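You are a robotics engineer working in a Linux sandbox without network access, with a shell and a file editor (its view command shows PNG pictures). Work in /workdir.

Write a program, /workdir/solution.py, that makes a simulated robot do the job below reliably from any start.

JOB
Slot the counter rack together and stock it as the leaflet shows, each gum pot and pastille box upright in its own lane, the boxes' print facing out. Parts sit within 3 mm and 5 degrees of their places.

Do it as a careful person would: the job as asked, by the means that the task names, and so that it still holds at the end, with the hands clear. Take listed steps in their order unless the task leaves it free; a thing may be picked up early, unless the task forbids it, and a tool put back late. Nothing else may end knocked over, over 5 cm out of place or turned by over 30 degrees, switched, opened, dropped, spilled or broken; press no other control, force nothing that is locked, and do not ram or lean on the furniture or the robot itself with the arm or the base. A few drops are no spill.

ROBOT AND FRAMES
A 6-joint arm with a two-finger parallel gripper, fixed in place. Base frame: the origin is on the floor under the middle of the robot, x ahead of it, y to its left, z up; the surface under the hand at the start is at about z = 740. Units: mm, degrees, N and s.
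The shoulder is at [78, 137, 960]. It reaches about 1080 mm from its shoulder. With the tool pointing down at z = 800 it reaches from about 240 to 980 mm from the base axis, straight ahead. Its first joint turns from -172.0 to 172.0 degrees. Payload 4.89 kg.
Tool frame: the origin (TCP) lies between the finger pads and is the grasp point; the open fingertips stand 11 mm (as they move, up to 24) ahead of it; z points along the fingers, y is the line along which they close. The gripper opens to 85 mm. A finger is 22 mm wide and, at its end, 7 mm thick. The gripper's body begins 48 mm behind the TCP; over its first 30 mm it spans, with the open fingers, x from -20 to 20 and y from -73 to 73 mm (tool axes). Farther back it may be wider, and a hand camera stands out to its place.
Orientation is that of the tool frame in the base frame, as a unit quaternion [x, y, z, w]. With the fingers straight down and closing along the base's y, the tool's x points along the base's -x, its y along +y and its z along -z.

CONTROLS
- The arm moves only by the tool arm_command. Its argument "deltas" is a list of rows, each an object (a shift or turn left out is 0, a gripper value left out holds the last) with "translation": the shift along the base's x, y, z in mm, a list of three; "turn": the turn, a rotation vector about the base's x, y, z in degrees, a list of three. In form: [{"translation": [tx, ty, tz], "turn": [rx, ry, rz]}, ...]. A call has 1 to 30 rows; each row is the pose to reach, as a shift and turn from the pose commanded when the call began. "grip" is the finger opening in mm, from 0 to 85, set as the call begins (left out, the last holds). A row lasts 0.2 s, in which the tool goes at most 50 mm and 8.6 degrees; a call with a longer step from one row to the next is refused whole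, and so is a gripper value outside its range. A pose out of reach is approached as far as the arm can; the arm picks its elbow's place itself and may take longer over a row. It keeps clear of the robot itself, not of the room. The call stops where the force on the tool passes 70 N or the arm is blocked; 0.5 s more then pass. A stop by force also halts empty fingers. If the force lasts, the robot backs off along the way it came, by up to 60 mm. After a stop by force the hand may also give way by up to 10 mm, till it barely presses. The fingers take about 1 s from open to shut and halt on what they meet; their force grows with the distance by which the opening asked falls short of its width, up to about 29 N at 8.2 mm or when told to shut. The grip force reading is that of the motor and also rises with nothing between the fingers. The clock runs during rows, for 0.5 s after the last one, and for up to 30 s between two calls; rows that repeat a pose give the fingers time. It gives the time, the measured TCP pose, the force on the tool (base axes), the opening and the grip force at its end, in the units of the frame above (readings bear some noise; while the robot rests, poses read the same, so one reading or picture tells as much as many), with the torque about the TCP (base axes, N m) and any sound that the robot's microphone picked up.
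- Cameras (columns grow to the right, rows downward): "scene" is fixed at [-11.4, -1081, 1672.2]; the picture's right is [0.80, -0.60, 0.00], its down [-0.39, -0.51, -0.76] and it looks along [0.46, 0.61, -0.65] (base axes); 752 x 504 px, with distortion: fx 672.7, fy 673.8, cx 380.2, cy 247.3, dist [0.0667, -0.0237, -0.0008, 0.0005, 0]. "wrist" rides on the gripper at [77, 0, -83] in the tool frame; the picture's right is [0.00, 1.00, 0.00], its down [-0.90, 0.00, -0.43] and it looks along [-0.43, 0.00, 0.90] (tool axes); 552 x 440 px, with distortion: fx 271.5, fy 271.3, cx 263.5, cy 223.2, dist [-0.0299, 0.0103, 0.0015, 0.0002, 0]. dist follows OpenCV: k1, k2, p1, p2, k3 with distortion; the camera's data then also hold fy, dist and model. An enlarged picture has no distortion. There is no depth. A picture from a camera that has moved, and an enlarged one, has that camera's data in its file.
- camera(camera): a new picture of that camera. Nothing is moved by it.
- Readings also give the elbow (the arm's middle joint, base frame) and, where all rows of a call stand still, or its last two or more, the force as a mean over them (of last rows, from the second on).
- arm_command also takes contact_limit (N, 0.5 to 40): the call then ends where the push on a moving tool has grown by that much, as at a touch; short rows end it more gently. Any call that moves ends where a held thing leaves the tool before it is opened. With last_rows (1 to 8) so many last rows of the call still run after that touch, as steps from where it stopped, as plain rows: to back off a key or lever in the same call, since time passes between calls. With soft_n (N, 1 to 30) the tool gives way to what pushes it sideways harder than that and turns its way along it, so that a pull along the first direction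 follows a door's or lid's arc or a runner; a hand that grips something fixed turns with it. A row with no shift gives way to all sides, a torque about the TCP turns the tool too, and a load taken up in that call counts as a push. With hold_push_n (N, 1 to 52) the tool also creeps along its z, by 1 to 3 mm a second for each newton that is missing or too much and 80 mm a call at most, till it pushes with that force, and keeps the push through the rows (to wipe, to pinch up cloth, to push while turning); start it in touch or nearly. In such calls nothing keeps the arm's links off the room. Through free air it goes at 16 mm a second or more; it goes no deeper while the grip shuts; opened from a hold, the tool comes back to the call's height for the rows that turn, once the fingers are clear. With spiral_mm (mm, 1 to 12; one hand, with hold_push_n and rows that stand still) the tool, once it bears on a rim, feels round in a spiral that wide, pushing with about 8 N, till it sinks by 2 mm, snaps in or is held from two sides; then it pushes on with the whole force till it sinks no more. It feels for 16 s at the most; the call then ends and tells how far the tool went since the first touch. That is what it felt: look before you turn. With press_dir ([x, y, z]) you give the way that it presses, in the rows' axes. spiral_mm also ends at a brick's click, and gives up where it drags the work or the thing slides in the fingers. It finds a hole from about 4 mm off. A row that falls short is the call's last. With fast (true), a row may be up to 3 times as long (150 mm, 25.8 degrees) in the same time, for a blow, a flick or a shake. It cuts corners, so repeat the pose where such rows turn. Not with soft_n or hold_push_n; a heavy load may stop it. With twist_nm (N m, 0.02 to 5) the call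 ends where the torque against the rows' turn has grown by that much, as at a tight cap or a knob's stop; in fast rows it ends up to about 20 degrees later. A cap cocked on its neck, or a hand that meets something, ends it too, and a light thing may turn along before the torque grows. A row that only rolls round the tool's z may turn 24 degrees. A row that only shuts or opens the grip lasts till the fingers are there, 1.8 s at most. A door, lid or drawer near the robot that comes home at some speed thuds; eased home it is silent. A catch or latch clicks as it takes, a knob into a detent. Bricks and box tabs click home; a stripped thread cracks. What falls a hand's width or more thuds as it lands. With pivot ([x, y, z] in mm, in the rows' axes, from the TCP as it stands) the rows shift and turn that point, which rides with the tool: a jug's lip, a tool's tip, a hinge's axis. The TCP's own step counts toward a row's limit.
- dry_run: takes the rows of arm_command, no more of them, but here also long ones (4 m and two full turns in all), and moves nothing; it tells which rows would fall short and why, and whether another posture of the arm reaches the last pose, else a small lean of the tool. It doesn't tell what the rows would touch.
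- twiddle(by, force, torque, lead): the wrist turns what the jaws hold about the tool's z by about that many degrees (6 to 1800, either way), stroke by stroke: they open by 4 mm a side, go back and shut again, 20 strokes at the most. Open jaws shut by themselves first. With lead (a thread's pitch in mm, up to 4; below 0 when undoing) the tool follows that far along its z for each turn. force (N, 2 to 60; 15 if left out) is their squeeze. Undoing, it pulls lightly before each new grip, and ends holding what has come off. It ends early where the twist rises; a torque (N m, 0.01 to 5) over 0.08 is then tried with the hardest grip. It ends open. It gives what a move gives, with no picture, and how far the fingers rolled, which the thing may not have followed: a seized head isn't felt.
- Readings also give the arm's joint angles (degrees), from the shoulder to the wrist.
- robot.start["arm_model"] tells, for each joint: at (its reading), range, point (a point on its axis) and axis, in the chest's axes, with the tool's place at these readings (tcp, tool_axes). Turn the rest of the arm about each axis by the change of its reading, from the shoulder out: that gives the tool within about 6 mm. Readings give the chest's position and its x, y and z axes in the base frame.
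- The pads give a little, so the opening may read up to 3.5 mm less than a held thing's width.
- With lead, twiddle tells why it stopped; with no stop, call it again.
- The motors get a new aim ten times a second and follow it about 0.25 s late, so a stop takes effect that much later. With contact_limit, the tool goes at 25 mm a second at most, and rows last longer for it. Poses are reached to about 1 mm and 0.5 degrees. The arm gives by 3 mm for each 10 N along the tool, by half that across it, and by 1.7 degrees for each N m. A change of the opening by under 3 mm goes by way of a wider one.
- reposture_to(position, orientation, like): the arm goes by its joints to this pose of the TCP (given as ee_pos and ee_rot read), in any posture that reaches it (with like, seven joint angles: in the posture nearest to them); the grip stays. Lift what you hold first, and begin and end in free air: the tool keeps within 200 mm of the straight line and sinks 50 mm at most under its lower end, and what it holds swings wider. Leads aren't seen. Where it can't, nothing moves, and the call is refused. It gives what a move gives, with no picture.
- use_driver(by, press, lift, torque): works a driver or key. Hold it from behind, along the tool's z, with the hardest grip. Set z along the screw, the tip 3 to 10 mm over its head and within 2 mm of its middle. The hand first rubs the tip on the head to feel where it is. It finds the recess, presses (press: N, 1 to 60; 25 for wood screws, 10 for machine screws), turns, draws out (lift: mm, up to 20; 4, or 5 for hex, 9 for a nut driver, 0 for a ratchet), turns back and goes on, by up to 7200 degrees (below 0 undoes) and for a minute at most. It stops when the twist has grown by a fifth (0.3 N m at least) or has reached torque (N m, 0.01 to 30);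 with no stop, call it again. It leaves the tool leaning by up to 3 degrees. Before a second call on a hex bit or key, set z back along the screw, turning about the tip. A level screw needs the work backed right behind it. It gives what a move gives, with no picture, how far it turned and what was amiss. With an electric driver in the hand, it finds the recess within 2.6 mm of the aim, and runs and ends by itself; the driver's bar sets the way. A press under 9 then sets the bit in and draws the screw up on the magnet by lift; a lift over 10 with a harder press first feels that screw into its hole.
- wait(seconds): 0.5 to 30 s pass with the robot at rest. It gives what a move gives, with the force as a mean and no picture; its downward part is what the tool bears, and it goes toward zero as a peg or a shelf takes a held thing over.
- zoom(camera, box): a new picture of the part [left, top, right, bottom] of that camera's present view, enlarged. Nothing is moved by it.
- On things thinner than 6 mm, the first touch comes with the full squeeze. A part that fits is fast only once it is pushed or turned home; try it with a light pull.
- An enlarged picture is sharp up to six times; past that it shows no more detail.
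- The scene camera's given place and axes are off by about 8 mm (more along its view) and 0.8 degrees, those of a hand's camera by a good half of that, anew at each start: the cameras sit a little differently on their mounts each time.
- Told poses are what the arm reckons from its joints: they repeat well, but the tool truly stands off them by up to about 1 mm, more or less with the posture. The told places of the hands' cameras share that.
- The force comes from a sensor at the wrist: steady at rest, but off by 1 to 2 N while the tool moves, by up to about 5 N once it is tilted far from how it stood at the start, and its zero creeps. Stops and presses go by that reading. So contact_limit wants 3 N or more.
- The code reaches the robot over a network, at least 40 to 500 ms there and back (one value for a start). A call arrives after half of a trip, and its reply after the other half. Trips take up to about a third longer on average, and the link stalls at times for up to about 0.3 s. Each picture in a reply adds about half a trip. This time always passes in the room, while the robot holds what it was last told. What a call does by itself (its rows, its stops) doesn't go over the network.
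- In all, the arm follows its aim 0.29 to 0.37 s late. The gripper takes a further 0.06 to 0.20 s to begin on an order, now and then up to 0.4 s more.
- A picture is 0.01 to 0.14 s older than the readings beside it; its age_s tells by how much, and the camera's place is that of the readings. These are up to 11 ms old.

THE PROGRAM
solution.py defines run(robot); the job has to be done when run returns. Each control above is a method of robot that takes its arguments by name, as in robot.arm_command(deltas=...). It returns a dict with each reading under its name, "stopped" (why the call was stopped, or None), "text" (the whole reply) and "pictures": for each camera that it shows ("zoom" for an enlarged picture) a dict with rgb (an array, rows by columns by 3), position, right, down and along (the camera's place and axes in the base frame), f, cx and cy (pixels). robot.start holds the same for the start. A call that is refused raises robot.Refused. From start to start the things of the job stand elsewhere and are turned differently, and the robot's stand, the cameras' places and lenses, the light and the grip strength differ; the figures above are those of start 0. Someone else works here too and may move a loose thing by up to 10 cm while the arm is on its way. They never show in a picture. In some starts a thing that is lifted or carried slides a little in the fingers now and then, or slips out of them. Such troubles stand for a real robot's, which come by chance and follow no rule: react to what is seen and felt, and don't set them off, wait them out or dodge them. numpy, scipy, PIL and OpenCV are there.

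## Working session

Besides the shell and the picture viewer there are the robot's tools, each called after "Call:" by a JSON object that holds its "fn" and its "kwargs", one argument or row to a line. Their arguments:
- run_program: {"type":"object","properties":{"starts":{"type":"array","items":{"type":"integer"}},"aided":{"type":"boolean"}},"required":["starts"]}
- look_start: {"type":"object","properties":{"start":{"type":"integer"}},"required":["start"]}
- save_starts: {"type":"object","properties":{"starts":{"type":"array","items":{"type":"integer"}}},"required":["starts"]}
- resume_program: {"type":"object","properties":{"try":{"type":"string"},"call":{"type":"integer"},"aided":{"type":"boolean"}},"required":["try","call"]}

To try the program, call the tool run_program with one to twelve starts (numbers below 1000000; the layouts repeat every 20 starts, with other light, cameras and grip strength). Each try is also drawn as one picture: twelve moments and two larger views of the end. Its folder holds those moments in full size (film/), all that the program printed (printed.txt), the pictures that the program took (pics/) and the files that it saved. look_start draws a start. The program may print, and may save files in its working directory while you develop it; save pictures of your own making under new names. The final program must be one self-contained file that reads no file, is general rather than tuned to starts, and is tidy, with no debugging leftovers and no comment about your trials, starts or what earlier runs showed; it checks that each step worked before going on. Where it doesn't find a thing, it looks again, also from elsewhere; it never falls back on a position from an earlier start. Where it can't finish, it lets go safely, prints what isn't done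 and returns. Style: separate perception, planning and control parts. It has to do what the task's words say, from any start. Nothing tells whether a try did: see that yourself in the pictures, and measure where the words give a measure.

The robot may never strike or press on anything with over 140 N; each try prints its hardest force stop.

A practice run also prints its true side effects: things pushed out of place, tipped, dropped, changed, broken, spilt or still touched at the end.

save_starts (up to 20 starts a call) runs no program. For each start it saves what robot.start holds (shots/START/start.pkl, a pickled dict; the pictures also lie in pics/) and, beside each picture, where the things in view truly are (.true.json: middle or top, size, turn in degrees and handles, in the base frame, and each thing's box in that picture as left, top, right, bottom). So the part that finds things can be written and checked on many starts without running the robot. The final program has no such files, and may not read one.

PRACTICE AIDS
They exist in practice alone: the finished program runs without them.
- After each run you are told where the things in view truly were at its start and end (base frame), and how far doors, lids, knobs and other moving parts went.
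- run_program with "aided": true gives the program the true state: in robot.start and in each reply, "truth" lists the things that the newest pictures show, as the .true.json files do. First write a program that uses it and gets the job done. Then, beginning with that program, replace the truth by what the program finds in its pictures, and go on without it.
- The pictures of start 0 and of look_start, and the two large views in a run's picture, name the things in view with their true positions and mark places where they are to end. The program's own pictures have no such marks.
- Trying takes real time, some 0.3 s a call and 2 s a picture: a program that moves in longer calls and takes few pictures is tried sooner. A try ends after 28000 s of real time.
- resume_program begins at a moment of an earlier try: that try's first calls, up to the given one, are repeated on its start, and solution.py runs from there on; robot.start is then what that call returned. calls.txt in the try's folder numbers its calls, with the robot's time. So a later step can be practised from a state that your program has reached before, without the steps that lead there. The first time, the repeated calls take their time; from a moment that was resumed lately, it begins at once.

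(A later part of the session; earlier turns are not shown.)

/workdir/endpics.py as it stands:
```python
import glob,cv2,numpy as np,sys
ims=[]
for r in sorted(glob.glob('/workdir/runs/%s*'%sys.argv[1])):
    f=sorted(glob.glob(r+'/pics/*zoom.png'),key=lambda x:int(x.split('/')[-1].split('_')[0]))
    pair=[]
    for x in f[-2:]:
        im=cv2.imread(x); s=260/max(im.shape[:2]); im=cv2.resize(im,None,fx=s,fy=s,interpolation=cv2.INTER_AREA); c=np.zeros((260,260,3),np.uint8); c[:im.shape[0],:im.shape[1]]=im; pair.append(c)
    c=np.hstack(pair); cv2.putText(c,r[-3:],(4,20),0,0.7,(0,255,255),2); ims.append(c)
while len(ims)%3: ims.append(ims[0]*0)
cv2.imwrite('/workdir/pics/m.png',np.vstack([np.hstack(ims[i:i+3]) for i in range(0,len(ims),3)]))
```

Call:
{"fn": "run_program", "kwargs": {
  "starts": [236,237,238,239,240,241,242,243,244,245,246,247]
}}

```text
start 236: the program ran to its end; ended at 803 s after 332 calls; force stops 0; side effects: none; picture: runs/045_start236/film.png
truly, at the start (base frame, mm): rack base middle [519.0, -132.0, 761.0], turned -83.0 degrees; side panel middle [610.0, 152.0, 795.0], turned 32.0 degrees; lane divider middle [650.0, 87.0, 778.0], turned 32.0 degrees; lane divider middle [630.0, 120.0, 778.0], turned 32.0 degrees; side panel middle [670.0, 55.0, 795.0], turned 32.0 degrees; price rail middle [633.0, -357.0, 762.0], turned 37.0 degrees; price rail middle [656.0, -388.0, 762.0], turned 37.0 degrees; header board middle [679.0, -418.0, 813.0], turned 37.0 degrees; gum pot middle [609.0, -545.0, 775.0], turned -12.0 degrees; gum pot middle [701.0, -221.0, 775.0], turned -82.0 degrees; gum pot middle [407.0, -430.0, 775.0], turned 55.0 degrees; pastille box middle [888.0, 159.0, 780.0], turned 154.0 degrees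; pastille box middle [644.0, 265.0, 780.0], turned -22.0 degrees; pastille box middle [773.0, -110.0, 780.0], turned 151.0 degrees; grooved stand middle [640.0, 103.0, 749.0], turned -58.0 degrees; leaflet middle [997.0, -145.0, 873.0], turned -89.0 degrees
truly, at the end (base frame, mm): rack base middle [520.0, -132.0, 761.0], turned -83.0 degrees; side panel middle [532.0, -229.0, 795.0], turned 7.0 degrees; lane divider middle [516.0, -100.0, 778.0], turned 7.0 degrees; lane divider middle [524.0, -165.0, 778.0], turned 7.0 degrees; side panel middle [507.0, -36.0, 795.0], turned 7.0 degrees; price rail middle [521.0, -133.0, 797.0], turned -83.0 degrees; price rail middle [467.0, -140.0, 772.0], turned -83.0 degrees; header board middle [572.0, -126.0, 848.0], turned -83.0 degrees; gum pot middle [484.0, -72.0, 793.0], turned 64.0 degrees; gum pot middle [492.0, -138.0, 793.0], turned -65.0 degrees; gum pot middle [500.0, -201.0, 793.0], turned 111.0 degrees; pastille box middle [539.0, -65.0, 823.0], turned 97.0 degrees; pastille box middle [547.0, -129.0, 823.0], turned -83.0 degrees; pastille box middle [555.0, -194.0, 823.0], turned 97.0 degrees; grooved stand middle [640.0, 103.0, 749.0], turned -58.0 degrees; grooved stand middle [656.0, -388.0, 749.0], turned -53.0 degrees
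The rack is built and stocked.

start 237: the program ran to its end; ended at 871 s after 372 calls; force stops 0; side effects: none; picture: runs/045_start237/film.png
truly, at the start (base frame, mm): rack base middle [454.0, -252.0, 761.0], turned 161.0 degrees; side panel middle [536.0, 46.0, 795.0], turned 20.0 degrees; lane divider middle [562.0, -26.0, 778.0], turned 20.0 degrees; lane divider middle [549.0, 10.0, 778.0], turned 20.0 degrees; side panel middle [574.0, -62.0, 795.0], turned 20.0 degrees; price rail middle [621.0, -416.0, 762.0], turned 4.0 degrees; price rail middle [623.0, -454.0, 762.0], turned 4.0 degrees; header board middle [626.0, -492.0, 813.0], turned 4.0 degrees; gum pot middle [770.0, -615.0, 775.0], turned 67.0 degrees; gum pot middle [541.0, -609.0, 775.0], turned -114.0 degrees; gum pot middle [375.0, -486.0, 775.0], turned -146.0 degrees; pastille box middle [794.0, 148.0, 780.0], turned 12.0 degrees; pastille box middle [725.0, -164.0, 780.0], turned -76.0 degrees; pastille box middle [742.0, 0.0, 780.0], turned -87.0 degrees; grooved stand middle [623.0, -454.0, 749.0], turned -86.0 degrees
truly, at the end (base frame, mm): rack base middle [453.0, -252.0, 761.0], turned 161.0 degrees; side panel middle [361.0, -221.0, 795.0], turned -109.0 degrees; lane divider middle [484.0, -263.0, 778.0], turned -109.0 degrees; lane divider middle [423.0, -242.0, 778.0], turned -109.0 degrees; side panel middle [546.0, -284.0, 795.0], turned -109.0 degrees; price rail middle [453.0, -254.0, 797.0], turned -19.0 degrees; price rail middle [471.0, -203.0, 772.0], turned -19.0 degrees; header board middle [436.0, -303.0, 848.0], turned -19.0 degrees; gum pot middle [524.0, -246.0, 793.0], turned 29.0 degrees; gum pot middle [463.0, -226.0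, 793.0], turned -142.0 degrees; gum pot middle [402.0, -206.0, 793.0], turned 155.0 degrees; pastille box middle [507.0, -299.0, 823.0], turned -19.0 degrees; pastille box middle [445.0, -277.0, 823.0], turned 161.0 degrees; pastille box middle [385.0, -256.0, 823.0], turned 161.0 degrees; grooved stand middle [556.0, -8.0, 749.0], turned -71.0 degrees; grooved stand middle [623.0, -453.0, 749.0], turned -87.0 degrees
The rack is built and stocked.

start 238: the program ran to its end; ended at 785 s after 338 calls; force stops 0; side effects: none; picture: runs/045_start238/film.png
truly, at the start (base frame, mm): rack base middle [531.0, -221.0, 761.0], turned -179.0 degrees; side panel middle [441.0, 35.0, 795.0], turned 33.0 degrees; lane divider middle [483.0, -29.0, 778.0], turned 33.0 degrees; lane divider middle [462.0, 3.0, 778.0], turned 33.0 degrees; side panel middle [504.0, -60.0, 795.0], turned 33.0 degrees; price rail middle [561.0, -348.0, 762.0], turned 9.0 degrees; price rail middle [567.0, -385.0, 762.0], turned 9.0 degrees; header board middle [573.0, -423.0, 813.0], turned 9.0 degrees; gum pot middle [654.0, -607.0, 775.0], turned -81.0 degrees; gum pot middle [787.0, -503.0, 775.0], turned -62.0 degrees; gum pot middle [525.0, -504.0, 775.0], turned -110.0 degrees; pastille box middle [613.0, 247.0, 780.0], turned -47.0 degrees; pastille box middle [631.0, 32.0, 780.0], turned 79.0 degrees; pastille box middle [676.0, -94.0, 780.0], turned -9.0 degrees; grooved stand middle [567.0, -385.0, 749.0], turned -81.0 degrees
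truly, at the end (base frame, mm): rack base middle [531.0, -223.0, 761.0], turned -179.0 degrees; side panel middle [433.0, -224.0, 795.0], turned -89.0 degrees; lane divider middle [563.0, -223.0, 778.0], turned -89.0 degrees; lane divider middle [498.0, -224.0, 778.0], turned -89.0 degrees; side panel middle [628.0, -222.0, 795.0], turned -89.0 degrees; price rail middle [531.0, -224.0, 797.0], turned 1.0 degrees; price rail middle [531.0, -170.0, 772.0], turned 1.0 degrees; header board middle [531.0, -276.0, 848.0], turned 1.0 degrees; gum pot middle [596.0, -194.0, 793.0], turned -92.0 degrees; gum pot middle [532.0, -195.0, 793.0], turned -89.0 degrees; gum pot middle [467.0, -196.0, 793.0], turned -159.0 degrees; pastille box middle [597.0, -249.0, 823.0], turned -180.0 degrees; pastille box middle [532.0, -249.0, 823.0], turned 0.0 degrees; pastille box middle [467.0, -251.0, 823.0], turned 0.0 degrees; grooved stand middle [472.0, -13.0, 749.0], turned -57.0 degrees; grooved stand middle [567.0, -385.0, 749.0], turned -81.0 degrees
The rack is built and stocked.

start 239: the program ran to its end; ended at 786 s after 340 calls; force stops 0; side effects: none; picture: runs/045_start239/film.png
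truly, at the start (base frame, mm): rack base middle [524.0, -188.0, 761.0], turned 169.0 degrees; side panel middle [470.0, 63.0, 795.0], turned -5.0 degrees; lane divider middle [464.0, -13.0, 778.0], turned -5.0 degrees; lane divider middle [467.0, 25.0, 778.0], turned -5.0 degrees; side panel middle [461.0, -50.0, 795.0], turned -5.0 degrees; price rail middle [534.0, -385.0, 762.0], turned 3.0 degrees; price rail middle [536.0, -423.0, 762.0], turned 3.0 degrees; header board middle [538.0, -461.0, 813.0], turned 3.0 degrees; gum pot middle [758.0, -282.0, 775.0], turned 135.0 degrees; gum pot middle [379.0, -610.0, 775.0], turned 61.0 degrees; gum pot middle [603.0, -579.0, 775.0], turned 135.0 degrees; pastille box middle [652.0, -58.0, 780.0], turned -179.0 degrees; pastille box middle [693.0, 221.0, 780.0], turned 163.0 degrees; pastille box middle [577.0, 28.0, 780.0], turned 15.0 degrees; grooved stand middle [536.0, -423.0, 749.0], turned -87.0 degrees; grooved stand middle [466.0, 6.0, 749.0], turned -95.0 degrees
truly, at the end (base frame, mm): rack base middle [524.0, -189.0, 761.0], turned 169.0 degrees; side panel middle [428.0, -169.0, 795.0], turned -101.0 degrees; lane divider middle [556.0, -195.0, 778.0], turned -101.0 degrees; lane divider middle [492.0, -182.0, 778.0], turned -101.0 degrees; side panel middle [620.0, -207.0, 795.0], turned -102.0 degrees; price rail middle [524.0, -190.0, 797.0], turned -11.0 degrees; price rail middle [535.0, -136.0, 772.0], turned -11.0 degrees; header board middle [514.0, -240.0, 848.0], turned -11.0 degrees; gum pot middle [593.0, -173.0, 793.0], turned 82.0 degrees; gum pot middle [530.0, -160.0, 793.0], turned 49.0 degrees; gum pot middle [466.0, -147.0, 793.0], turned 71.0 degrees; pastille box middle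 [583.0, -227.0, 823.0], turned 169.0 degrees; pastille box middle [519.0, -214.0, 823.0], turned -11.0 degrees; pastille box middle [456.0, -202.0, 823.0], turned -11.0 degrees; grooved stand middle [466.0, 6.0, 749.0], turned -95.0 degrees; grooved stand middle [536.0, -423.0, 749.0], turned -88.0 degrees
The rack is built and stocked.

start 240: the program ran to its end; ended at 788 s after 331 calls; force stops 0; side effects: none; picture: runs/045_start240/film.png
truly, at the start (base frame, mm): rack base middle [570.0, -216.0, 761.0], turned 2.0 degrees; side panel middle [705.0, 53.0, 795.0], turned -27.0 degrees; lane divider middle [670.0, -15.0, 778.0], turned -27.0 degrees; lane divider middle [688.0, 19.0, 778.0], turned -27.0 degrees; side panel middle [653.0, -48.0, 795.0], turned -27.0 degrees; price rail middle [679.0, -395.0, 762.0], turned 34.0 degrees; price rail middle [700.0, -427.0, 762.0], turned 34.0 degrees; header board middle [722.0, -458.0, 813.0], turned 34.0 degrees; gum pot middle [441.0, -526.0, 775.0], turned 79.0 degrees; gum pot middle [625.0, -585.0, 775.0], turned -167.0 degrees; gum pot middle [513.0, -676.0, 775.0], turned -89.0 degrees; pastille box middle [641.0, 270.0, 780.0], turned -69.0 degrees; pastille box middle [703.0, 156.0, 780.0], turned -47.0 degrees; pastille box middle [746.0, -226.0, 780.0], turned 31.0 degrees; grooved stand middle [700.0, -427.0, 749.0], turned -56.0 degrees
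truly, at the end (base frame, mm): rack base middle [570.0, -216.0, 761.0], turned 2.0 degrees; side panel middle [667.0, -213.0, 795.0], turned 92.0 degrees; lane divider middle [537.0, -216.0, 778.0], turned 92.0 degrees; lane divider middle [602.0, -214.0, 779.0], turned 92.0 degrees; side panel middle [473.0, -218.0, 795.0], turned 92.0 degrees; price rail middle [570.0, -214.0, 797.0], turned 2.0 degrees; price rail middle [572.0, -268.0, 772.0], turned 2.0 degrees; header board middle [569.0, -162.0, 848.0], turned 2.0 degrees; gum pot middle [506.0, -245.0, 793.0], turned -99.0 degrees; gum pot middle [571.0, -243.0, 793.0], turned -35.0 degrees; gum pot middle [635.0, -242.0, 793.0], turned 53.0 degrees; pastille box middle [505.0, -190.0, 823.0], turned -178.0 degrees; pastille box middle [570.0, -188.0, 823.0], turned -178.0 degrees; pastille box middle [634.0, -186.0, 823.0], turned 2.0 degrees; grooved stand middle [700.0, -427.0, 749.0], turned -56.0 degrees; grooved stand middle [679.0, 2.0, 749.0], turned -117.0 degrees
The rack is built and stocked.

start 241: the program ran to its end; ended at 881 s after 382 calls; force stops 0; side effects: none; picture: runs/045_start241/film.png
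truly, at the start (base frame, mm): rack base middle [600.0, 236.0, 761.0], turned 31.0 degrees; side panel middle [496.0, 534.0, 795.0], turned 3.0 degrees; lane divider middle [500.0, 458.0, 778.0], turned 3.0 degrees; lane divider middle [498.0, 496.0, 778.0], turned 3.0 degrees; side panel middle [502.0, 420.0, 795.0], turned 3.0 degrees; price rail middle [711.0, 37.0, 762.0], turned 8.0 degrees; price rail middle [716.0, -1.0, 762.0], turned 8.0 degrees; header board middle [721.0, -39.0, 813.0], turned 8.0 degrees; gum pot middle [531.0, -262.0, 775.0], turned -45.0 degrees; gum pot middle [776.0, -268.0, 775.0], turned 61.0 degrees; gum pot middle [589.0, -154.0, 775.0], turned -115.0 degrees; pastille box middle [616.0, 575.0, 780.0], turned -154.0 degrees; pastille box middle [707.0, 502.0, 780.0], turned -73.0 degrees; pastille box middle [538.0, 654.0, 780.0], turned 90.0 degrees; grooved stand middle [716.0, -1.0, 749.0], turned -82.0 degrees
truly, at the end (base frame, mm): rack base middle [600.0, 236.0, 761.0], turned 31.0 degrees; side panel middle [684.0, 287.0, 795.0], turned 121.0 degrees; lane divider middle [572.0, 220.0, 779.0], turned 121.0 degrees; lane divider middle [628.0, 253.0, 779.0], turned 121.0 degrees; side panel middle [517.0, 186.0, 795.0], turned 121.0 degrees; price rail middle [600.0, 238.0, 797.0], turned 31.0 degrees; price rail middle [627.0, 191.0, 772.0], turned 31.0 degrees; header board middle [574.0, 282.0, 848.0], turned 31.0 degrees; gum pot middle [559.0, 179.0, 793.0], turned 136.0 degrees; gum pot middle [615.0, 212.0, 793.0], turned -169.0 degrees; gum pot middle [669.0, 246.0, 793.0], turned 15.0 degrees; pastille box middle [531.0, 227.0, 823.0], turned 31.0 degrees; pastille box middle [587.0, 261.0, 823.0], turned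 -149.0 degrees; pastille box middle [642.0, 294.0, 823.0], turned 31.0 degrees; grooved stand middle [716.0, -1.0, 749.0], turned -82.0 degrees; leaflet middle [895.0, 302.0, 873.0], turned -93.0 degrees
The rack is built and stocked.

start 242: the program ran to its end; ended at 851 s after 332 calls; force stops 0; side effects: none; picture: runs/045_start242/film.png
truly, at the start (base frame, mm): rack base middle [637.0, -205.0, 761.0], turned 20.0 degrees; side panel middle [584.0, 114.0, 795.0], turned 20.0 degrees; lane divider middle [610.0, 43.0, 778.0], turned 20.0 degrees; lane divider middle [597.0, 79.0, 778.0], turned 20.0 degrees; side panel middle [624.0, 7.0, 795.0], turned 20.0 degrees; price rail middle [562.0, -384.0, 762.0], turned -3.0 degrees; price rail middle [560.0, -422.0, 762.0], turned -3.0 degrees; header board middle [558.0, -460.0, 813.0], turned -3.0 degrees; gum pot middle [677.0, -764.0, 775.0], turned 30.0 degrees; gum pot middle [693.0, -653.0, 775.0], turned -104.0 degrees; gum pot middle [606.0, -525.0, 775.0], turned 8.0 degrees; pastille box middle [864.0, 34.0, 780.0], turned -51.0 degrees; pastille box middle [710.0, 235.0, 780.0], turned -172.0 degrees; pastille box middle [844.0, -212.0, 780.0], turned 87.0 degrees; grooved stand middle [604.0, 61.0, 749.0], turned -70.0 degrees
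truly, at the end (base frame, mm): rack base middle [637.0, -205.0, 761.0], turned 20.0 degrees; side panel middle [728.0, -171.0, 795.0], turned 110.0 degrees; lane divider middle [606.0, -216.0, 778.0], turned 110.0 degrees; lane divider middle [667.0, -194.0, 778.0], turned 110.0 degrees; side panel middle [545.0, -239.0, 795.0], turned 110.0 degrees; price rail middle [636.0, -204.0, 797.0], turned 20.0 degrees; price rail middle [655.0, -255.0, 772.0], turned 20.0 degrees; header board middle [618.0, -155.0, 848.0], turned 20.0 degrees; gum pot middle [586.0, -254.0, 793.0], turned -157.0 degrees; gum pot middle [647.0, -231.0, 793.0], turned 37.0 degrees; gum pot middle [708.0, -209.0, 793.0], turned 150.0 degrees; pastille box middle [567.0, -202.0, 823.0], turned -160.0 degrees; pastille box middle [627.0, -180.0, 823.0], turned 20.0 degrees; pastille box middle [689.0, -157.0, 823.0], turned 20.0 degrees; grooved stand middle [560.0, -422.0, 749.0], turned -93.0 degrees; leaflet middle [1004.0, -270.0, 873.0], turned -94.0 degrees
The rack is built and stocked.

start 243: the program ran to its end; ended at 822 s after 352 calls; force stops 0; side effects: none; picture: runs/045_start243/film.png
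truly, at the start (base frame, mm): rack base middle [551.0, -123.0, 761.0], turned -84.0 degrees; side panel middle [565.0, 187.0, 795.0], turned 16.0 degrees; lane divider middle [586.0, 114.0, 778.0], turned 16.0 degrees; lane divider middle [575.0, 150.0, 778.0], turned 16.0 degrees; side panel middle [596.0, 77.0, 795.0], turned 16.0 degrees; price rail middle [490.0, -335.0, 762.0], turned 32.0 degrees; price rail middle [510.0, -367.0, 762.0], turned 32.0 degrees; header board middle [530.0, -399.0, 813.0], turned 32.0 degrees; gum pot middle [580.0, -567.0, 775.0], turned 59.0 degrees; gum pot middle [804.0, -174.0, 775.0], turned -48.0 degrees; gum pot middle [728.0, -501.0, 775.0], turned -130.0 degrees; pastille box middle [389.0, 191.0, 780.0], turned 82.0 degrees; pastille box middle [704.0, 27.0, 780.0], turned 49.0 degrees; pastille box middle [724.0, 307.0, 780.0], turned 155.0 degrees; grooved stand middle [510.0, -367.0, 749.0], turned -58.0 degrees
truly, at the end (base frame, mm): rack base middle [553.0, -123.0, 761.0], turned -85.0 degrees; side panel middle [561.0, -220.0, 795.0], turned 6.0 degrees; lane divider middle [549.0, -91.0, 779.0], turned 6.0 degrees; lane divider middle [555.0, -155.0, 779.0], turned 6.0 degrees; side panel middle [543.0, -26.0, 795.0], turned 5.0 degrees; price rail middle [554.0, -123.0, 797.0], turned -85.0 degrees; price rail middle [500.0, -128.0, 772.0], turned -84.0 degrees; header board middle [605.0, -117.0, 848.0], turned -85.0 degrees; gum pot middle [519.0, -61.0, 793.0], turned 143.0 degrees; gum pot middle [525.0, -126.0, 793.0], turned -41.0 degrees; gum pot middle [531.0, -190.0, 793.0], turned -96.0 degrees; pastille box middle [573.0, -55.0, 823.0], turned 95.0 degrees; pastille box middle [578.0,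 -120.0, 823.0], turned 96.0 degrees; pastille box middle [585.0, -185.0, 823.0], turned 95.0 degrees; grooved stand middle [580.0, 132.0, 749.0], turned -74.0 degrees; grooved stand middle [510.0, -367.0, 749.0], turned -58.0 degrees
The rack is built and stocked.

start 244: the program ran to its end; ended at 860 s after 384 calls; force stops 0; side effects: none; picture: runs/045_start244/film.png
truly, at the start (base frame, mm): rack base middle [550.0, -237.0, 761.0], turned -11.0 degrees; side panel middle [641.0, 107.0, 795.0], turned 23.0 degrees; lane divider middle [671.0, 37.0, 778.0], turned 23.0 degrees; lane divider middle [656.0, 72.0, 778.0], turned 23.0 degrees; side panel middle [686.0, 2.0, 795.0], turned 23.0 degrees; price rail middle [824.0, -314.0, 762.0], turned 35.0 degrees; price rail middle [845.0, -345.0, 762.0], turned 35.0 degrees; header board middle [867.0, -376.0, 813.0], turned 35.0 degrees; gum pot middle [610.0, -395.0, 775.0], turned -137.0 degrees; gum pot middle [892.0, -530.0, 775.0], turned -85.0 degrees; gum pot middle [681.0, -572.0, 775.0], turned 123.0 degrees; pastille box middle [750.0, -173.0, 780.0], turned -147.0 degrees; pastille box middle [661.0, 181.0, 780.0], turned 179.0 degrees; pastille box middle [831.0, 131.0, 780.0], turned 142.0 degrees; grooved stand middle [663.0, 54.0, 749.0], turned -67.0 degrees
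truly, at the end (base frame, mm): rack base middle [551.0, -234.0, 761.0], turned -12.0 degrees; side panel middle [646.0, -253.0, 795.0], turned 79.0 degrees; lane divider middle [519.0, -227.0, 778.0], turned 79.0 degrees; lane divider middle [583.0, -240.0, 778.0], turned 79.0 degrees; side panel middle [455.0, -214.0, 795.0], turned 78.0 degrees; price rail middle [551.0, -232.0, 797.0], turned -12.0 degrees; price rail middle [541.0, -285.0, 772.0], turned -12.0 degrees; header board middle [561.0, -181.0, 848.0], turned -12.0 degrees; gum pot middle [481.0, -247.0, 793.0], turned 11.0 degrees; gum pot middle [546.0, -261.0, 793.0], turned 35.0 degrees; gum pot middle [609.0, -273.0, 793.0], turned -129.0 degrees; pastille box middle [493.0, -194.0, 823.0], turned 168.0 degrees; pastille box middle [556.0, -207.0, 823.0], turned -12.0 degrees; pastille box middle [620.0, -219.0, 823.0], turned -12.0 degrees; grooved stand middle [845.0, -345.0, 749.0], turned -55.0 degrees
The rack is built and stocked.

start 245: the program ran to its end; ended at 1135 s after 485 calls; force stops 0; side effects: none; picture: runs/045_start245/film.png
truly, at the start (base frame, mm): rack base middle [606.0, -168.0, 761.0], turned 156.0 degrees; side panel middle [626.0, 132.0, 795.0], turned 1.0 degrees; lane divider middle [628.0, 56.0, 778.0], turned 1.0 degrees; lane divider middle [627.0, 94.0, 778.0], turned 1.0 degrees; side panel middle [628.0, 18.0, 795.0], turned 1.0 degrees; price rail middle [756.0, -337.0, 762.0], turned -7.0 degrees; price rail middle [751.0, -374.0, 762.0], turned -7.0 degrees; header board middle [746.0, -412.0, 813.0], turned -7.0 degrees; gum pot middle [869.0, -592.0, 775.0], turned 175.0 degrees; gum pot middle [478.0, -449.0, 775.0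], turned -61.0 degrees; gum pot middle [849.0, -516.0, 775.0], turned 31.0 degrees; pastille box middle [840.0, -93.0, 780.0], turned 3.0 degrees; pastille box middle [773.0, 198.0, 780.0], turned -17.0 degrees; pastille box middle [861.0, 47.0, 780.0], turned 97.0 degrees; grooved stand middle [627.0, 75.0, 749.0], turned -89.0 degrees
truly, at the end (base frame, mm): rack base middle [606.0, -168.0, 761.0], turned 156.0 degrees; side panel middle [518.0, -128.0, 795.0], turned -115.0 degrees; lane divider middle [636.0, -182.0, 779.0], turned -115.0 degrees; lane divider middle [577.0, -155.0, 778.0], turned -115.0 degrees; side panel middle [695.0, -209.0, 795.0], turned -115.0 degrees; price rail middle [606.0, -170.0, 797.0], turned -25.0 degrees; price rail middle [629.0, -121.0, 772.0], turned -25.0 degrees; header board middle [585.0, -216.0, 848.0], turned -25.0 degrees; gum pot middle [678.0, -171.0, 793.0], turned 123.0 degrees; gum pot middle [618.0, -143.0, 793.0], turned -96.0 degrees; gum pot middle [559.0, -117.0, 793.0], turned -64.0 degrees; pastille box middle [654.0, -219.0, 823.0], turned -25.0 degrees; pastille box middle [596.0, -192.0, 823.0], turned 155.0 degrees; pastille box middle [536.0, -167.0, 823.0], turned -25.0 degrees; grooved stand middle [627.0, 74.0, 749.0], turned -89.0 degrees; grooved stand middle [751.0, -374.0, 749.0], turned -97.0 degrees
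The rack is built and stocked.

start 246: the program ran to its end; ended at 851 s after 360 calls; force stops 0; side effects: none; picture: runs/045_start246/film.png
truly, at the start (base frame, mm): rack base middle [692.0, -329.0, 761.0], turned 82.0 degrees; side panel middle [419.0, -47.0, 795.0], turned 20.0 degrees; lane divider middle [445.0, -118.0, 778.0], turned 20.0 degrees; lane divider middle [432.0, -82.0, 778.0], turned 20.0 degrees; side panel middle [458.0, -154.0, 795.0], turned 20.0 degrees; price rail middle [620.0, -500.0, 762.0], turned 1.0 degrees; price rail middle [620.0, -538.0, 762.0], turned 1.0 degrees; header board middle [621.0, -576.0, 813.0], turned 1.0 degrees; gum pot middle [552.0, -720.0, 775.0], turned -64.0 degrees; gum pot middle [465.0, -598.0, 775.0], turned -97.0 degrees; gum pot middle [518.0, -388.0, 775.0], turned -94.0 degrees; pastille box middle [719.0, -134.0, 780.0], turned 130.0 degrees; pastille box middle [747.0, -43.0, 780.0], turned 19.0 degrees; pastille box middle [488.0, 53.0, 780.0], turned 174.0 degrees; grooved stand middle [438.0, -100.0, 749.0], turned -70.0 degrees
truly, at the end (base frame, mm): rack base middle [692.0, -329.0, 761.0], turned 82.0 degrees; side panel middle [706.0, -232.0, 795.0], turned 172.0 degrees; lane divider middle [687.0, -361.0, 779.0], turned 172.0 degrees; lane divider middle [696.0, -296.0, 779.0], turned 172.0 degrees; side panel middle [677.0, -425.0, 795.0], turned 172.0 degrees; price rail middle [691.0, -328.0, 797.0], turned -98.0 degrees; price rail middle [744.0, -336.0, 772.0], turned -98.0 degrees; header board middle [639.0, -320.0, 848.0], turned -98.0 degrees; gum pot middle [710.0, -396.0, 793.0], turned -173.0 degrees; gum pot middle [719.0, -331.0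, 793.0], turned 166.0 degrees; gum pot middle [729.0, -268.0, 793.0], turned 127.0 degrees; pastille box middle [655.0, -388.0, 823.0], turned -98.0 degrees; pastille box middle [665.0, -323.0, 823.0], turned 82.0 degrees; pastille box middle [674.0, -259.0, 823.0], turned -98.0 degrees; leaflet middle [936.0, -392.0, 873.0], turned -85.0 degrees; grooved stand middle [620.0, -537.0, 749.0], turned -89.0 degrees
The rack is built and stocked.

start 247: the program ran to its end; ended at 808 s after 336 calls; force stops 0; side effects: none; picture: runs/045_start247/film.png
truly, at the start (base frame, mm): rack base middle [505.0, -234.0, 761.0], turned -100.0 degrees; side panel middle [527.0, 99.0, 795.0], turned 13.0 degrees; lane divider middle [544.0, 25.0, 778.0], turned 13.0 degrees; lane divider middle [535.0, 62.0, 778.0], turned 13.0 degrees; side panel middle [552.0, -12.0, 795.0], turned 13.0 degrees; price rail middle [682.0, -428.0, 762.0], turned -12.0 degrees; price rail middle [674.0, -465.0, 762.0], turned -12.0 degrees; header board middle [666.0, -503.0, 813.0], turned -12.0 degrees; gum pot middle [496.0, -476.0, 775.0], turned 13.0 degrees; gum pot middle [677.0, -219.0, 775.0], turned 177.0 degrees; gum pot middle [473.0, -619.0, 775.0], turned -172.0 degrees; pastille box middle [805.0, 85.0, 780.0], turned 157.0 degrees; pastille box middle [429.0, 155.0, 780.0], turned 168.0 degrees; pastille box middle [581.0, 206.0, 780.0], turned 121.0 degrees; grooved stand middle [674.0, -465.0, 749.0], turned -102.0 degrees
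truly, at the end (base frame, mm): rack base middle [506.0, -235.0, 761.0], turned -100.0 degrees; side panel middle [489.0, -331.0, 795.0], turned -10.0 degrees; lane divider middle [512.0, -203.0, 778.0], turned -10.0 degrees; lane divider middle [501.0, -267.0, 778.0], turned -10.0 degrees; side panel middle [524.0, -139.0, 795.0], turned -10.0 degrees; price rail middle [508.0, -235.0, 797.0], turned -100.0 degrees; price rail middle [454.0, -225.0, 772.0], turned -100.0 degrees; header board middle [558.0, -245.0, 848.0], turned -100.0 degrees; gum pot middle [491.0, -166.0, 793.0], turned 80.0 degrees; gum pot middle [479.0, -230.0, 793.0], turned 176.0 degrees; gum pot middle [467.0, -295.0, 793.0], turned -132.0 degrees; pastille box middle [544.0, -176.0, 823.0], turned 80.0 degrees; pastille box middle [533.0, -240.0, 823.0], turned 80.0 degrees; pastille box middle [522.0, -304.0, 823.0], turned 80.0 degrees; grooved stand middle [540.0, 43.0, 749.0], turned -77.0 degrees; grooved stand middle [674.0, -466.0, 749.0], turned -102.0 degrees
The rack is built and stocked.
```

```bash
cd /workdir; cat endtxt.py | head -70; python3 endtxt.py <<E
236;520 -132 761 -83;532 -229 795 7;516 -100 778 7;524 -165 778 7;507 -36 795 7;521 -133 797 -83;467 -140 772 -83;572 -126 848 -83;484 -72 793;492 -138 793;500 -201 793;539 -65 823 97;547 -129 823 -83;555 -194 823 97
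237;453 -252 761 161;361 -221 795 -109;484 -263 778 -109;423 -242 778 -109;546 -284 795 -109;453 -254 797 -19;471 -203 772 -19;436 -303 848 -19;524 -246 793;463 -226 793;402 -206 793;507 -299 823 -19;445 -277 823 161;385 -256 823 161
238;531 -223 761 -179;433 -224 795 -89;563 -223 778 -89;498 -224 778 -89;628 -222 795 -89;531 -224 797 1;531 -170 772 1;531 -276 848 1;596 -194 793;532 -195 793;467 -196 793;597 -249 823 -180;532 -249 823 0;467 -251 823 0
239;524 -189 761 169;428 -169 795 -101;556 -195 778 -101;492 -182 778 -101;620 -207 795 -102;524 -190 797 -11;535 -136 772 -11;514 -240 848 -11;593 -173 793;530 -160 793;466 -147 793;583 -227 823 169;519 -214 823 -11;456 -202 823 -11
240;570 -216 761 2;667 -213 795 92;537 -216 778 92;602 -214 779 92;473 -218 795 92;570 -214 797 2;572 -268 772 2;569 -162 848 2;506 -245 793;571 -243 793;635 -242 793;505 -190 823 -178;570 -188 823 -178;634 -186 823 2
241;600 236 761 31;684 287 795 121;572 220 779 121;628 253 779 121;517 186 795 121;600 238 797 31;627 191 772 31;574 282 848 31;559 179 793;615 212 793;669 246 793;531 227 823 31;587 261 823 -149;642 294 823 31
242;637 -205 761 20;728 -171 795 110;606 -216 778 110;667 -194 778 110;545 -239 795 110;636 -204 797 20;655 -255 772 20;618 -155 848 20;586 -254 793;647 -231 793;708 -209 793;567 -202 823 -160;627 -180 823 20;689 -157 823 20
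243;553 -123 761 -85;561 -220 795 6;549 -91 779 6;555 -155 779 6;543 -26 795 5;554 -123 797 -85;500 -128 772 -84;605 -117 848 -85;519 -61 793;525 -126 793;531 -190 793;573 -55 823 95;578 -120 823 96;585 -185 823 95
244;551 -234 761 -12;646 -253 795 79;519 -227 778 79;583 -240 778 79;455 -214 795 78;551 -232 797 -12;541 -285 772 -12;561 -181 848 -12;481 -247 793;546 -261 793;609 -273 793;493 -194 823 168;556 -207 823 -12;620 -219 823 -12
245;606 -168 761 156;518 -128 795 -115;636 -182 779 -115;577 -155 778 -115;695 -209 795 -115;606 -170 797 -25;629 -121 772 -25;585 -216 848 -25;678 -171 793;618 -143 793;559 -117 793;654 -219 823 -25;596 -192 823 155;536 -167 823 -25
246;692 -329 761 82;706 -232 795 172;687 -361 779 172;696 -296 779 172;677 -425 795 172;691 -328 797 -98;744 -336 772 -98;639 -320 848 -98;710 -396 793;719 -331 793;729 -268 793;655 -388 823 -98;665 -323 823 82;674 -259 823 -98
247;506 -235 761 -100;489 -331 795 -10;512 -203 778 -10;501 -267 778 -10;524 -139 795 -10;508 -235 797 -100;454 -225 772 -100;558 -245 848 -100;491 -166 793;479 -230 793;467 -295 793;544 -176 823 80;533 -240 823 80;522 -304 823 80
E
python3 endpics.py 045
```

```text
import sys,numpy as np
from solution import *
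K=['side panel','divider','divider','side panel','rail','rail','header']+['pot']*3+['box']*3
def chk(line):
    n,*r=line.split(';'); r=[list(map(float,x.split())) for x in r]; B=shift(*r[0][:2],740)@turn(z=r[0][3]); out={}; P=[]
    for k,c,p in leaflet_steps():
        w=apply(B@p,SHAPES[k].middle); P.append((k,p,min((t for t,kk in zip(r[1:],K) if kk==k),key=lambda t:np.linalg.norm(w-t[:3]))))
    # the base's pose within its rounding, from the plates that sit in it
    f=lambda x:np.r_[np.concatenate([(apply(shift(*x[:2])@B@turn(z=x[2])@p,SHAPES[k].middle)-t[:3])[:2] for k,p,t in P[:7]]),1.5*x]
    x=least_squares(f,np.zeros(3),bounds=(-.5,.5)).x; B=shift(*x[:2])@B@turn(z=x[2])
    for k,p,t in P:
        m=2 if k in SYMMETRIES else 1; e=apply(inverse(B),t[:3])-apply(p,SHAPES[k].middle)+(0,.45*(k=='pot'),0)
        out.setdefault(k,[]).append((np.linalg.norm(e),0 if k=='pot' else abs(wrap(m*(t[3]-yaw_of(B@p))))/m))
        if '-v' in sys.argv and k in STOCK: print(k,e[:2].round(1),end=' ')
    print(n,' '.join('%s %.1f/%.0f'%(k[:3],*np.max(v,0)) for k,v in out.items()))
for l in sys.stdin: chk(l)
236 div 0.7/0 sid 0.4/0 rai 0.8/0 hea 0.4/0 box 0.6/0 pot 2.0/0
237 div 0.6/0 sid 0.4/0 rai 0.8/0 hea 0.4/0 box 2.3/0 pot 1.4/0
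238 div 0.8/0 sid 0.3/0 rai 0.8/0 hea 0.3/0 box 1.6/1 pot 1.6/0
239 div 0.6/0 sid 0.7/1 rai 0.8/0 hea 0.5/0 box 1.3/0 pot 1.7/0
240 div 0.9/0 sid 0.5/0 rai 0.7/0 hea 0.7/0 box 0.8/0 pot 1.0/0
241 div 0.7/0 sid 0.5/0 rai 0.6/0 hea 1.0/0 box 1.4/0 pot 1.3/0
242 div 0.6/0 sid 0.3/0 rai 0.4/0 hea 0.4/0 box 0.8/0 pot 0.9/0
243 div 0.8/1 sid 0.6/1 rai 0.3/1 hea 1.0/0 box 1.7/1 pot 0.6/0
244 div 0.6/1 sid 0.4/1 rai 0.9/0 hea 0.7/0 box 0.8/0 pot 1.0/0
245 div 0.5/0 sid 0.3/0 rai 1.0/0 hea 0.8/0 box 1.5/0 pot 1.3/0
246 div 0.8/0 sid 0.5/0 rai 0.8/0 hea 0.8/0 box 1.5/0 pot 1.6/0
247 div 0.7/0 sid 0.3/0 rai 0.5/0 hea 0.7/0 box 0.8/0 pot 1.1/0
```

View /workdir/pics/m.png

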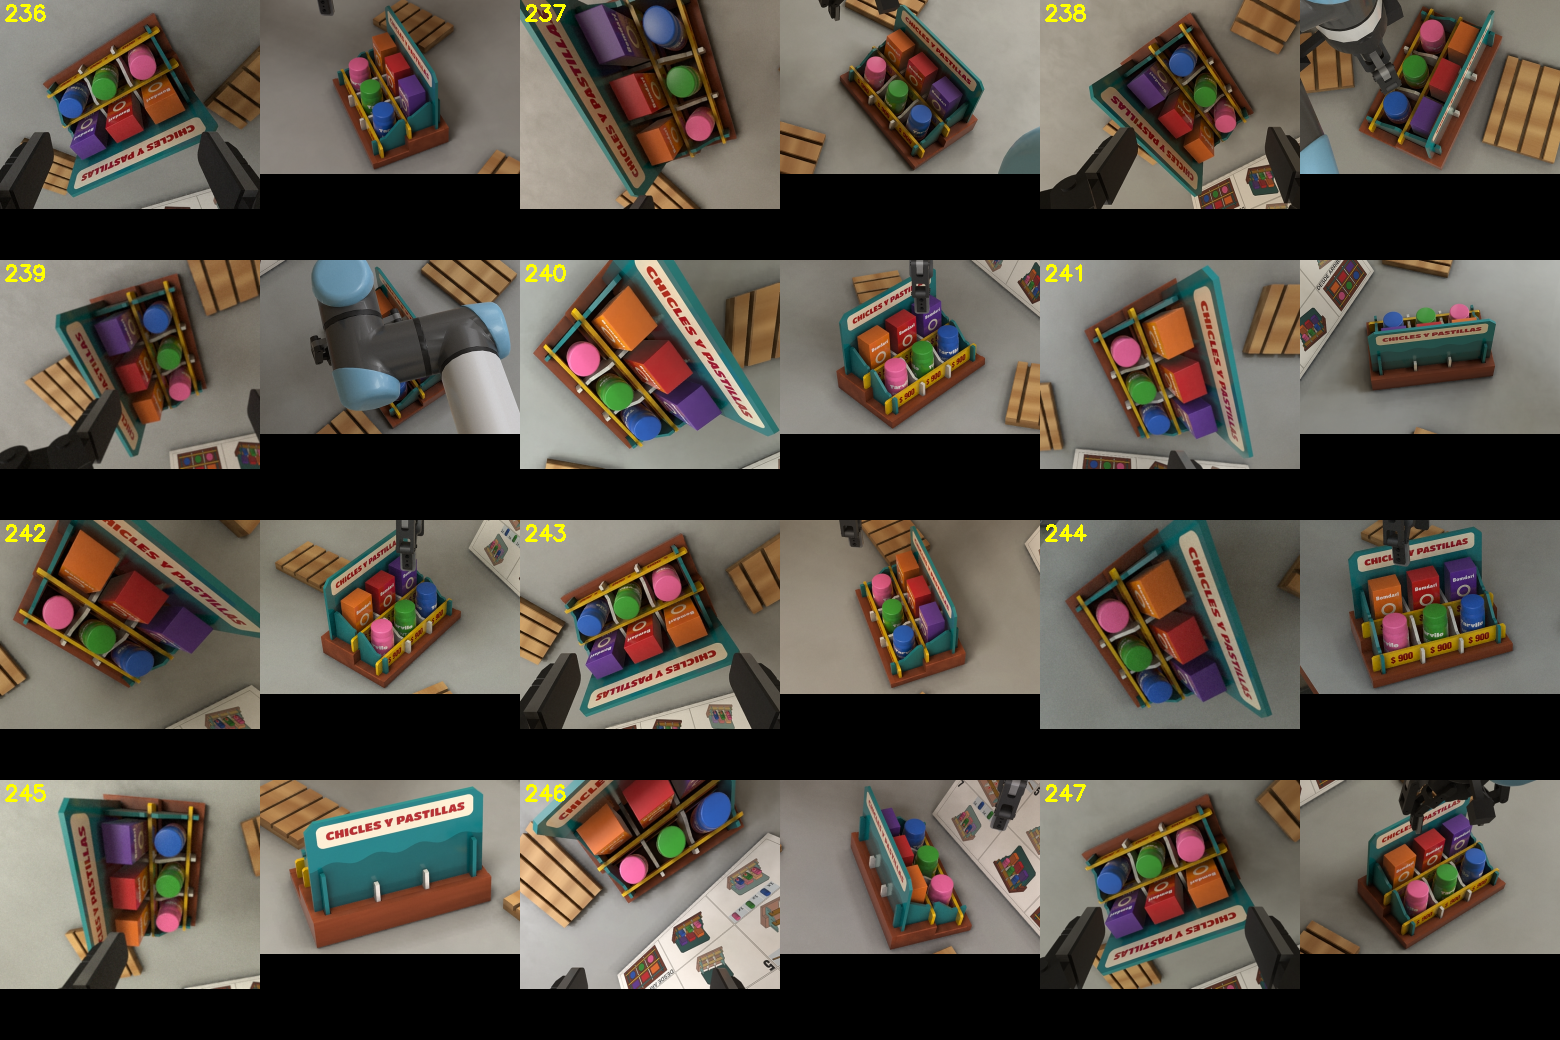

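```bash
cd /workdir; cat plist.py; ls runs/045_start245; head -30 runs/045_start245/calls.txt; for d in runs/045_start*; do echo $d $(grep -c . $d/calls.txt) $(grep -c -i -E "thud|left the tool" $d/calls.txt); done
```

```text
import glob,json,sys,numpy as np
r=sys.argv[1]; a,b=map(int,sys.argv[2:4])
for f in sorted(glob.glob(f'/workdir/runs/{r}/pics/*.json'),key=lambda x:int(x.split('/')[-1].split('_')[0])):
    n=int(f.split('/')[-1].split('_')[0])
    if a<=n<=b and 'true' not in f:
        d=json.load(open(f)); p=np.round(d['position']).astype(int); print(n,'scene' if p[2]>1450 else p,int(d['f']),end=' | ')
calls.txt
film
film.png
pics
printed.txt
solution.py
1 5.0 s arm_command
2 5.2 s zoom
3 7.9 s arm_command
4 8.2 s zoom
5 15.3 s arm_command
6 15.4 s zoom
7 22.0 s arm_command
8 22.1 s zoom
9 28.9 s arm_command
10 29.0 s zoom
11 36.2 s arm_command
12 36.4 s zoom
13 41.0 s arm_command
14 41.1 s zoom
15 46.1 s arm_command
16 46.2 s zoom
17 49.0 s arm_command
18 49.2 s zoom
19 53.4 s arm_command
20 53.6 s zoom
21 54.4 s zoom
22 56.8 s arm_command
23 59.4 s arm_command
24 61.2 s arm_command
25 62.6 s arm_command
26 64.4 s arm_command
27 66.2 s arm_command
28 71.6 s arm_command
29 71.7 s zoom
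30 77.3 s arm_command
runs/045_start236 332 0
runs/045_start237 372 0
runs/045_start238 338 0
runs/045_start239 340 0
runs/045_start240 331 0
runs/045_start241 382 0
runs/045_start242 332 0
runs/045_start243 352 0
runs/045_start244 384 0
runs/045_start245 485 0
runs/045_start246 360 0
runs/045_start247 336 0
```

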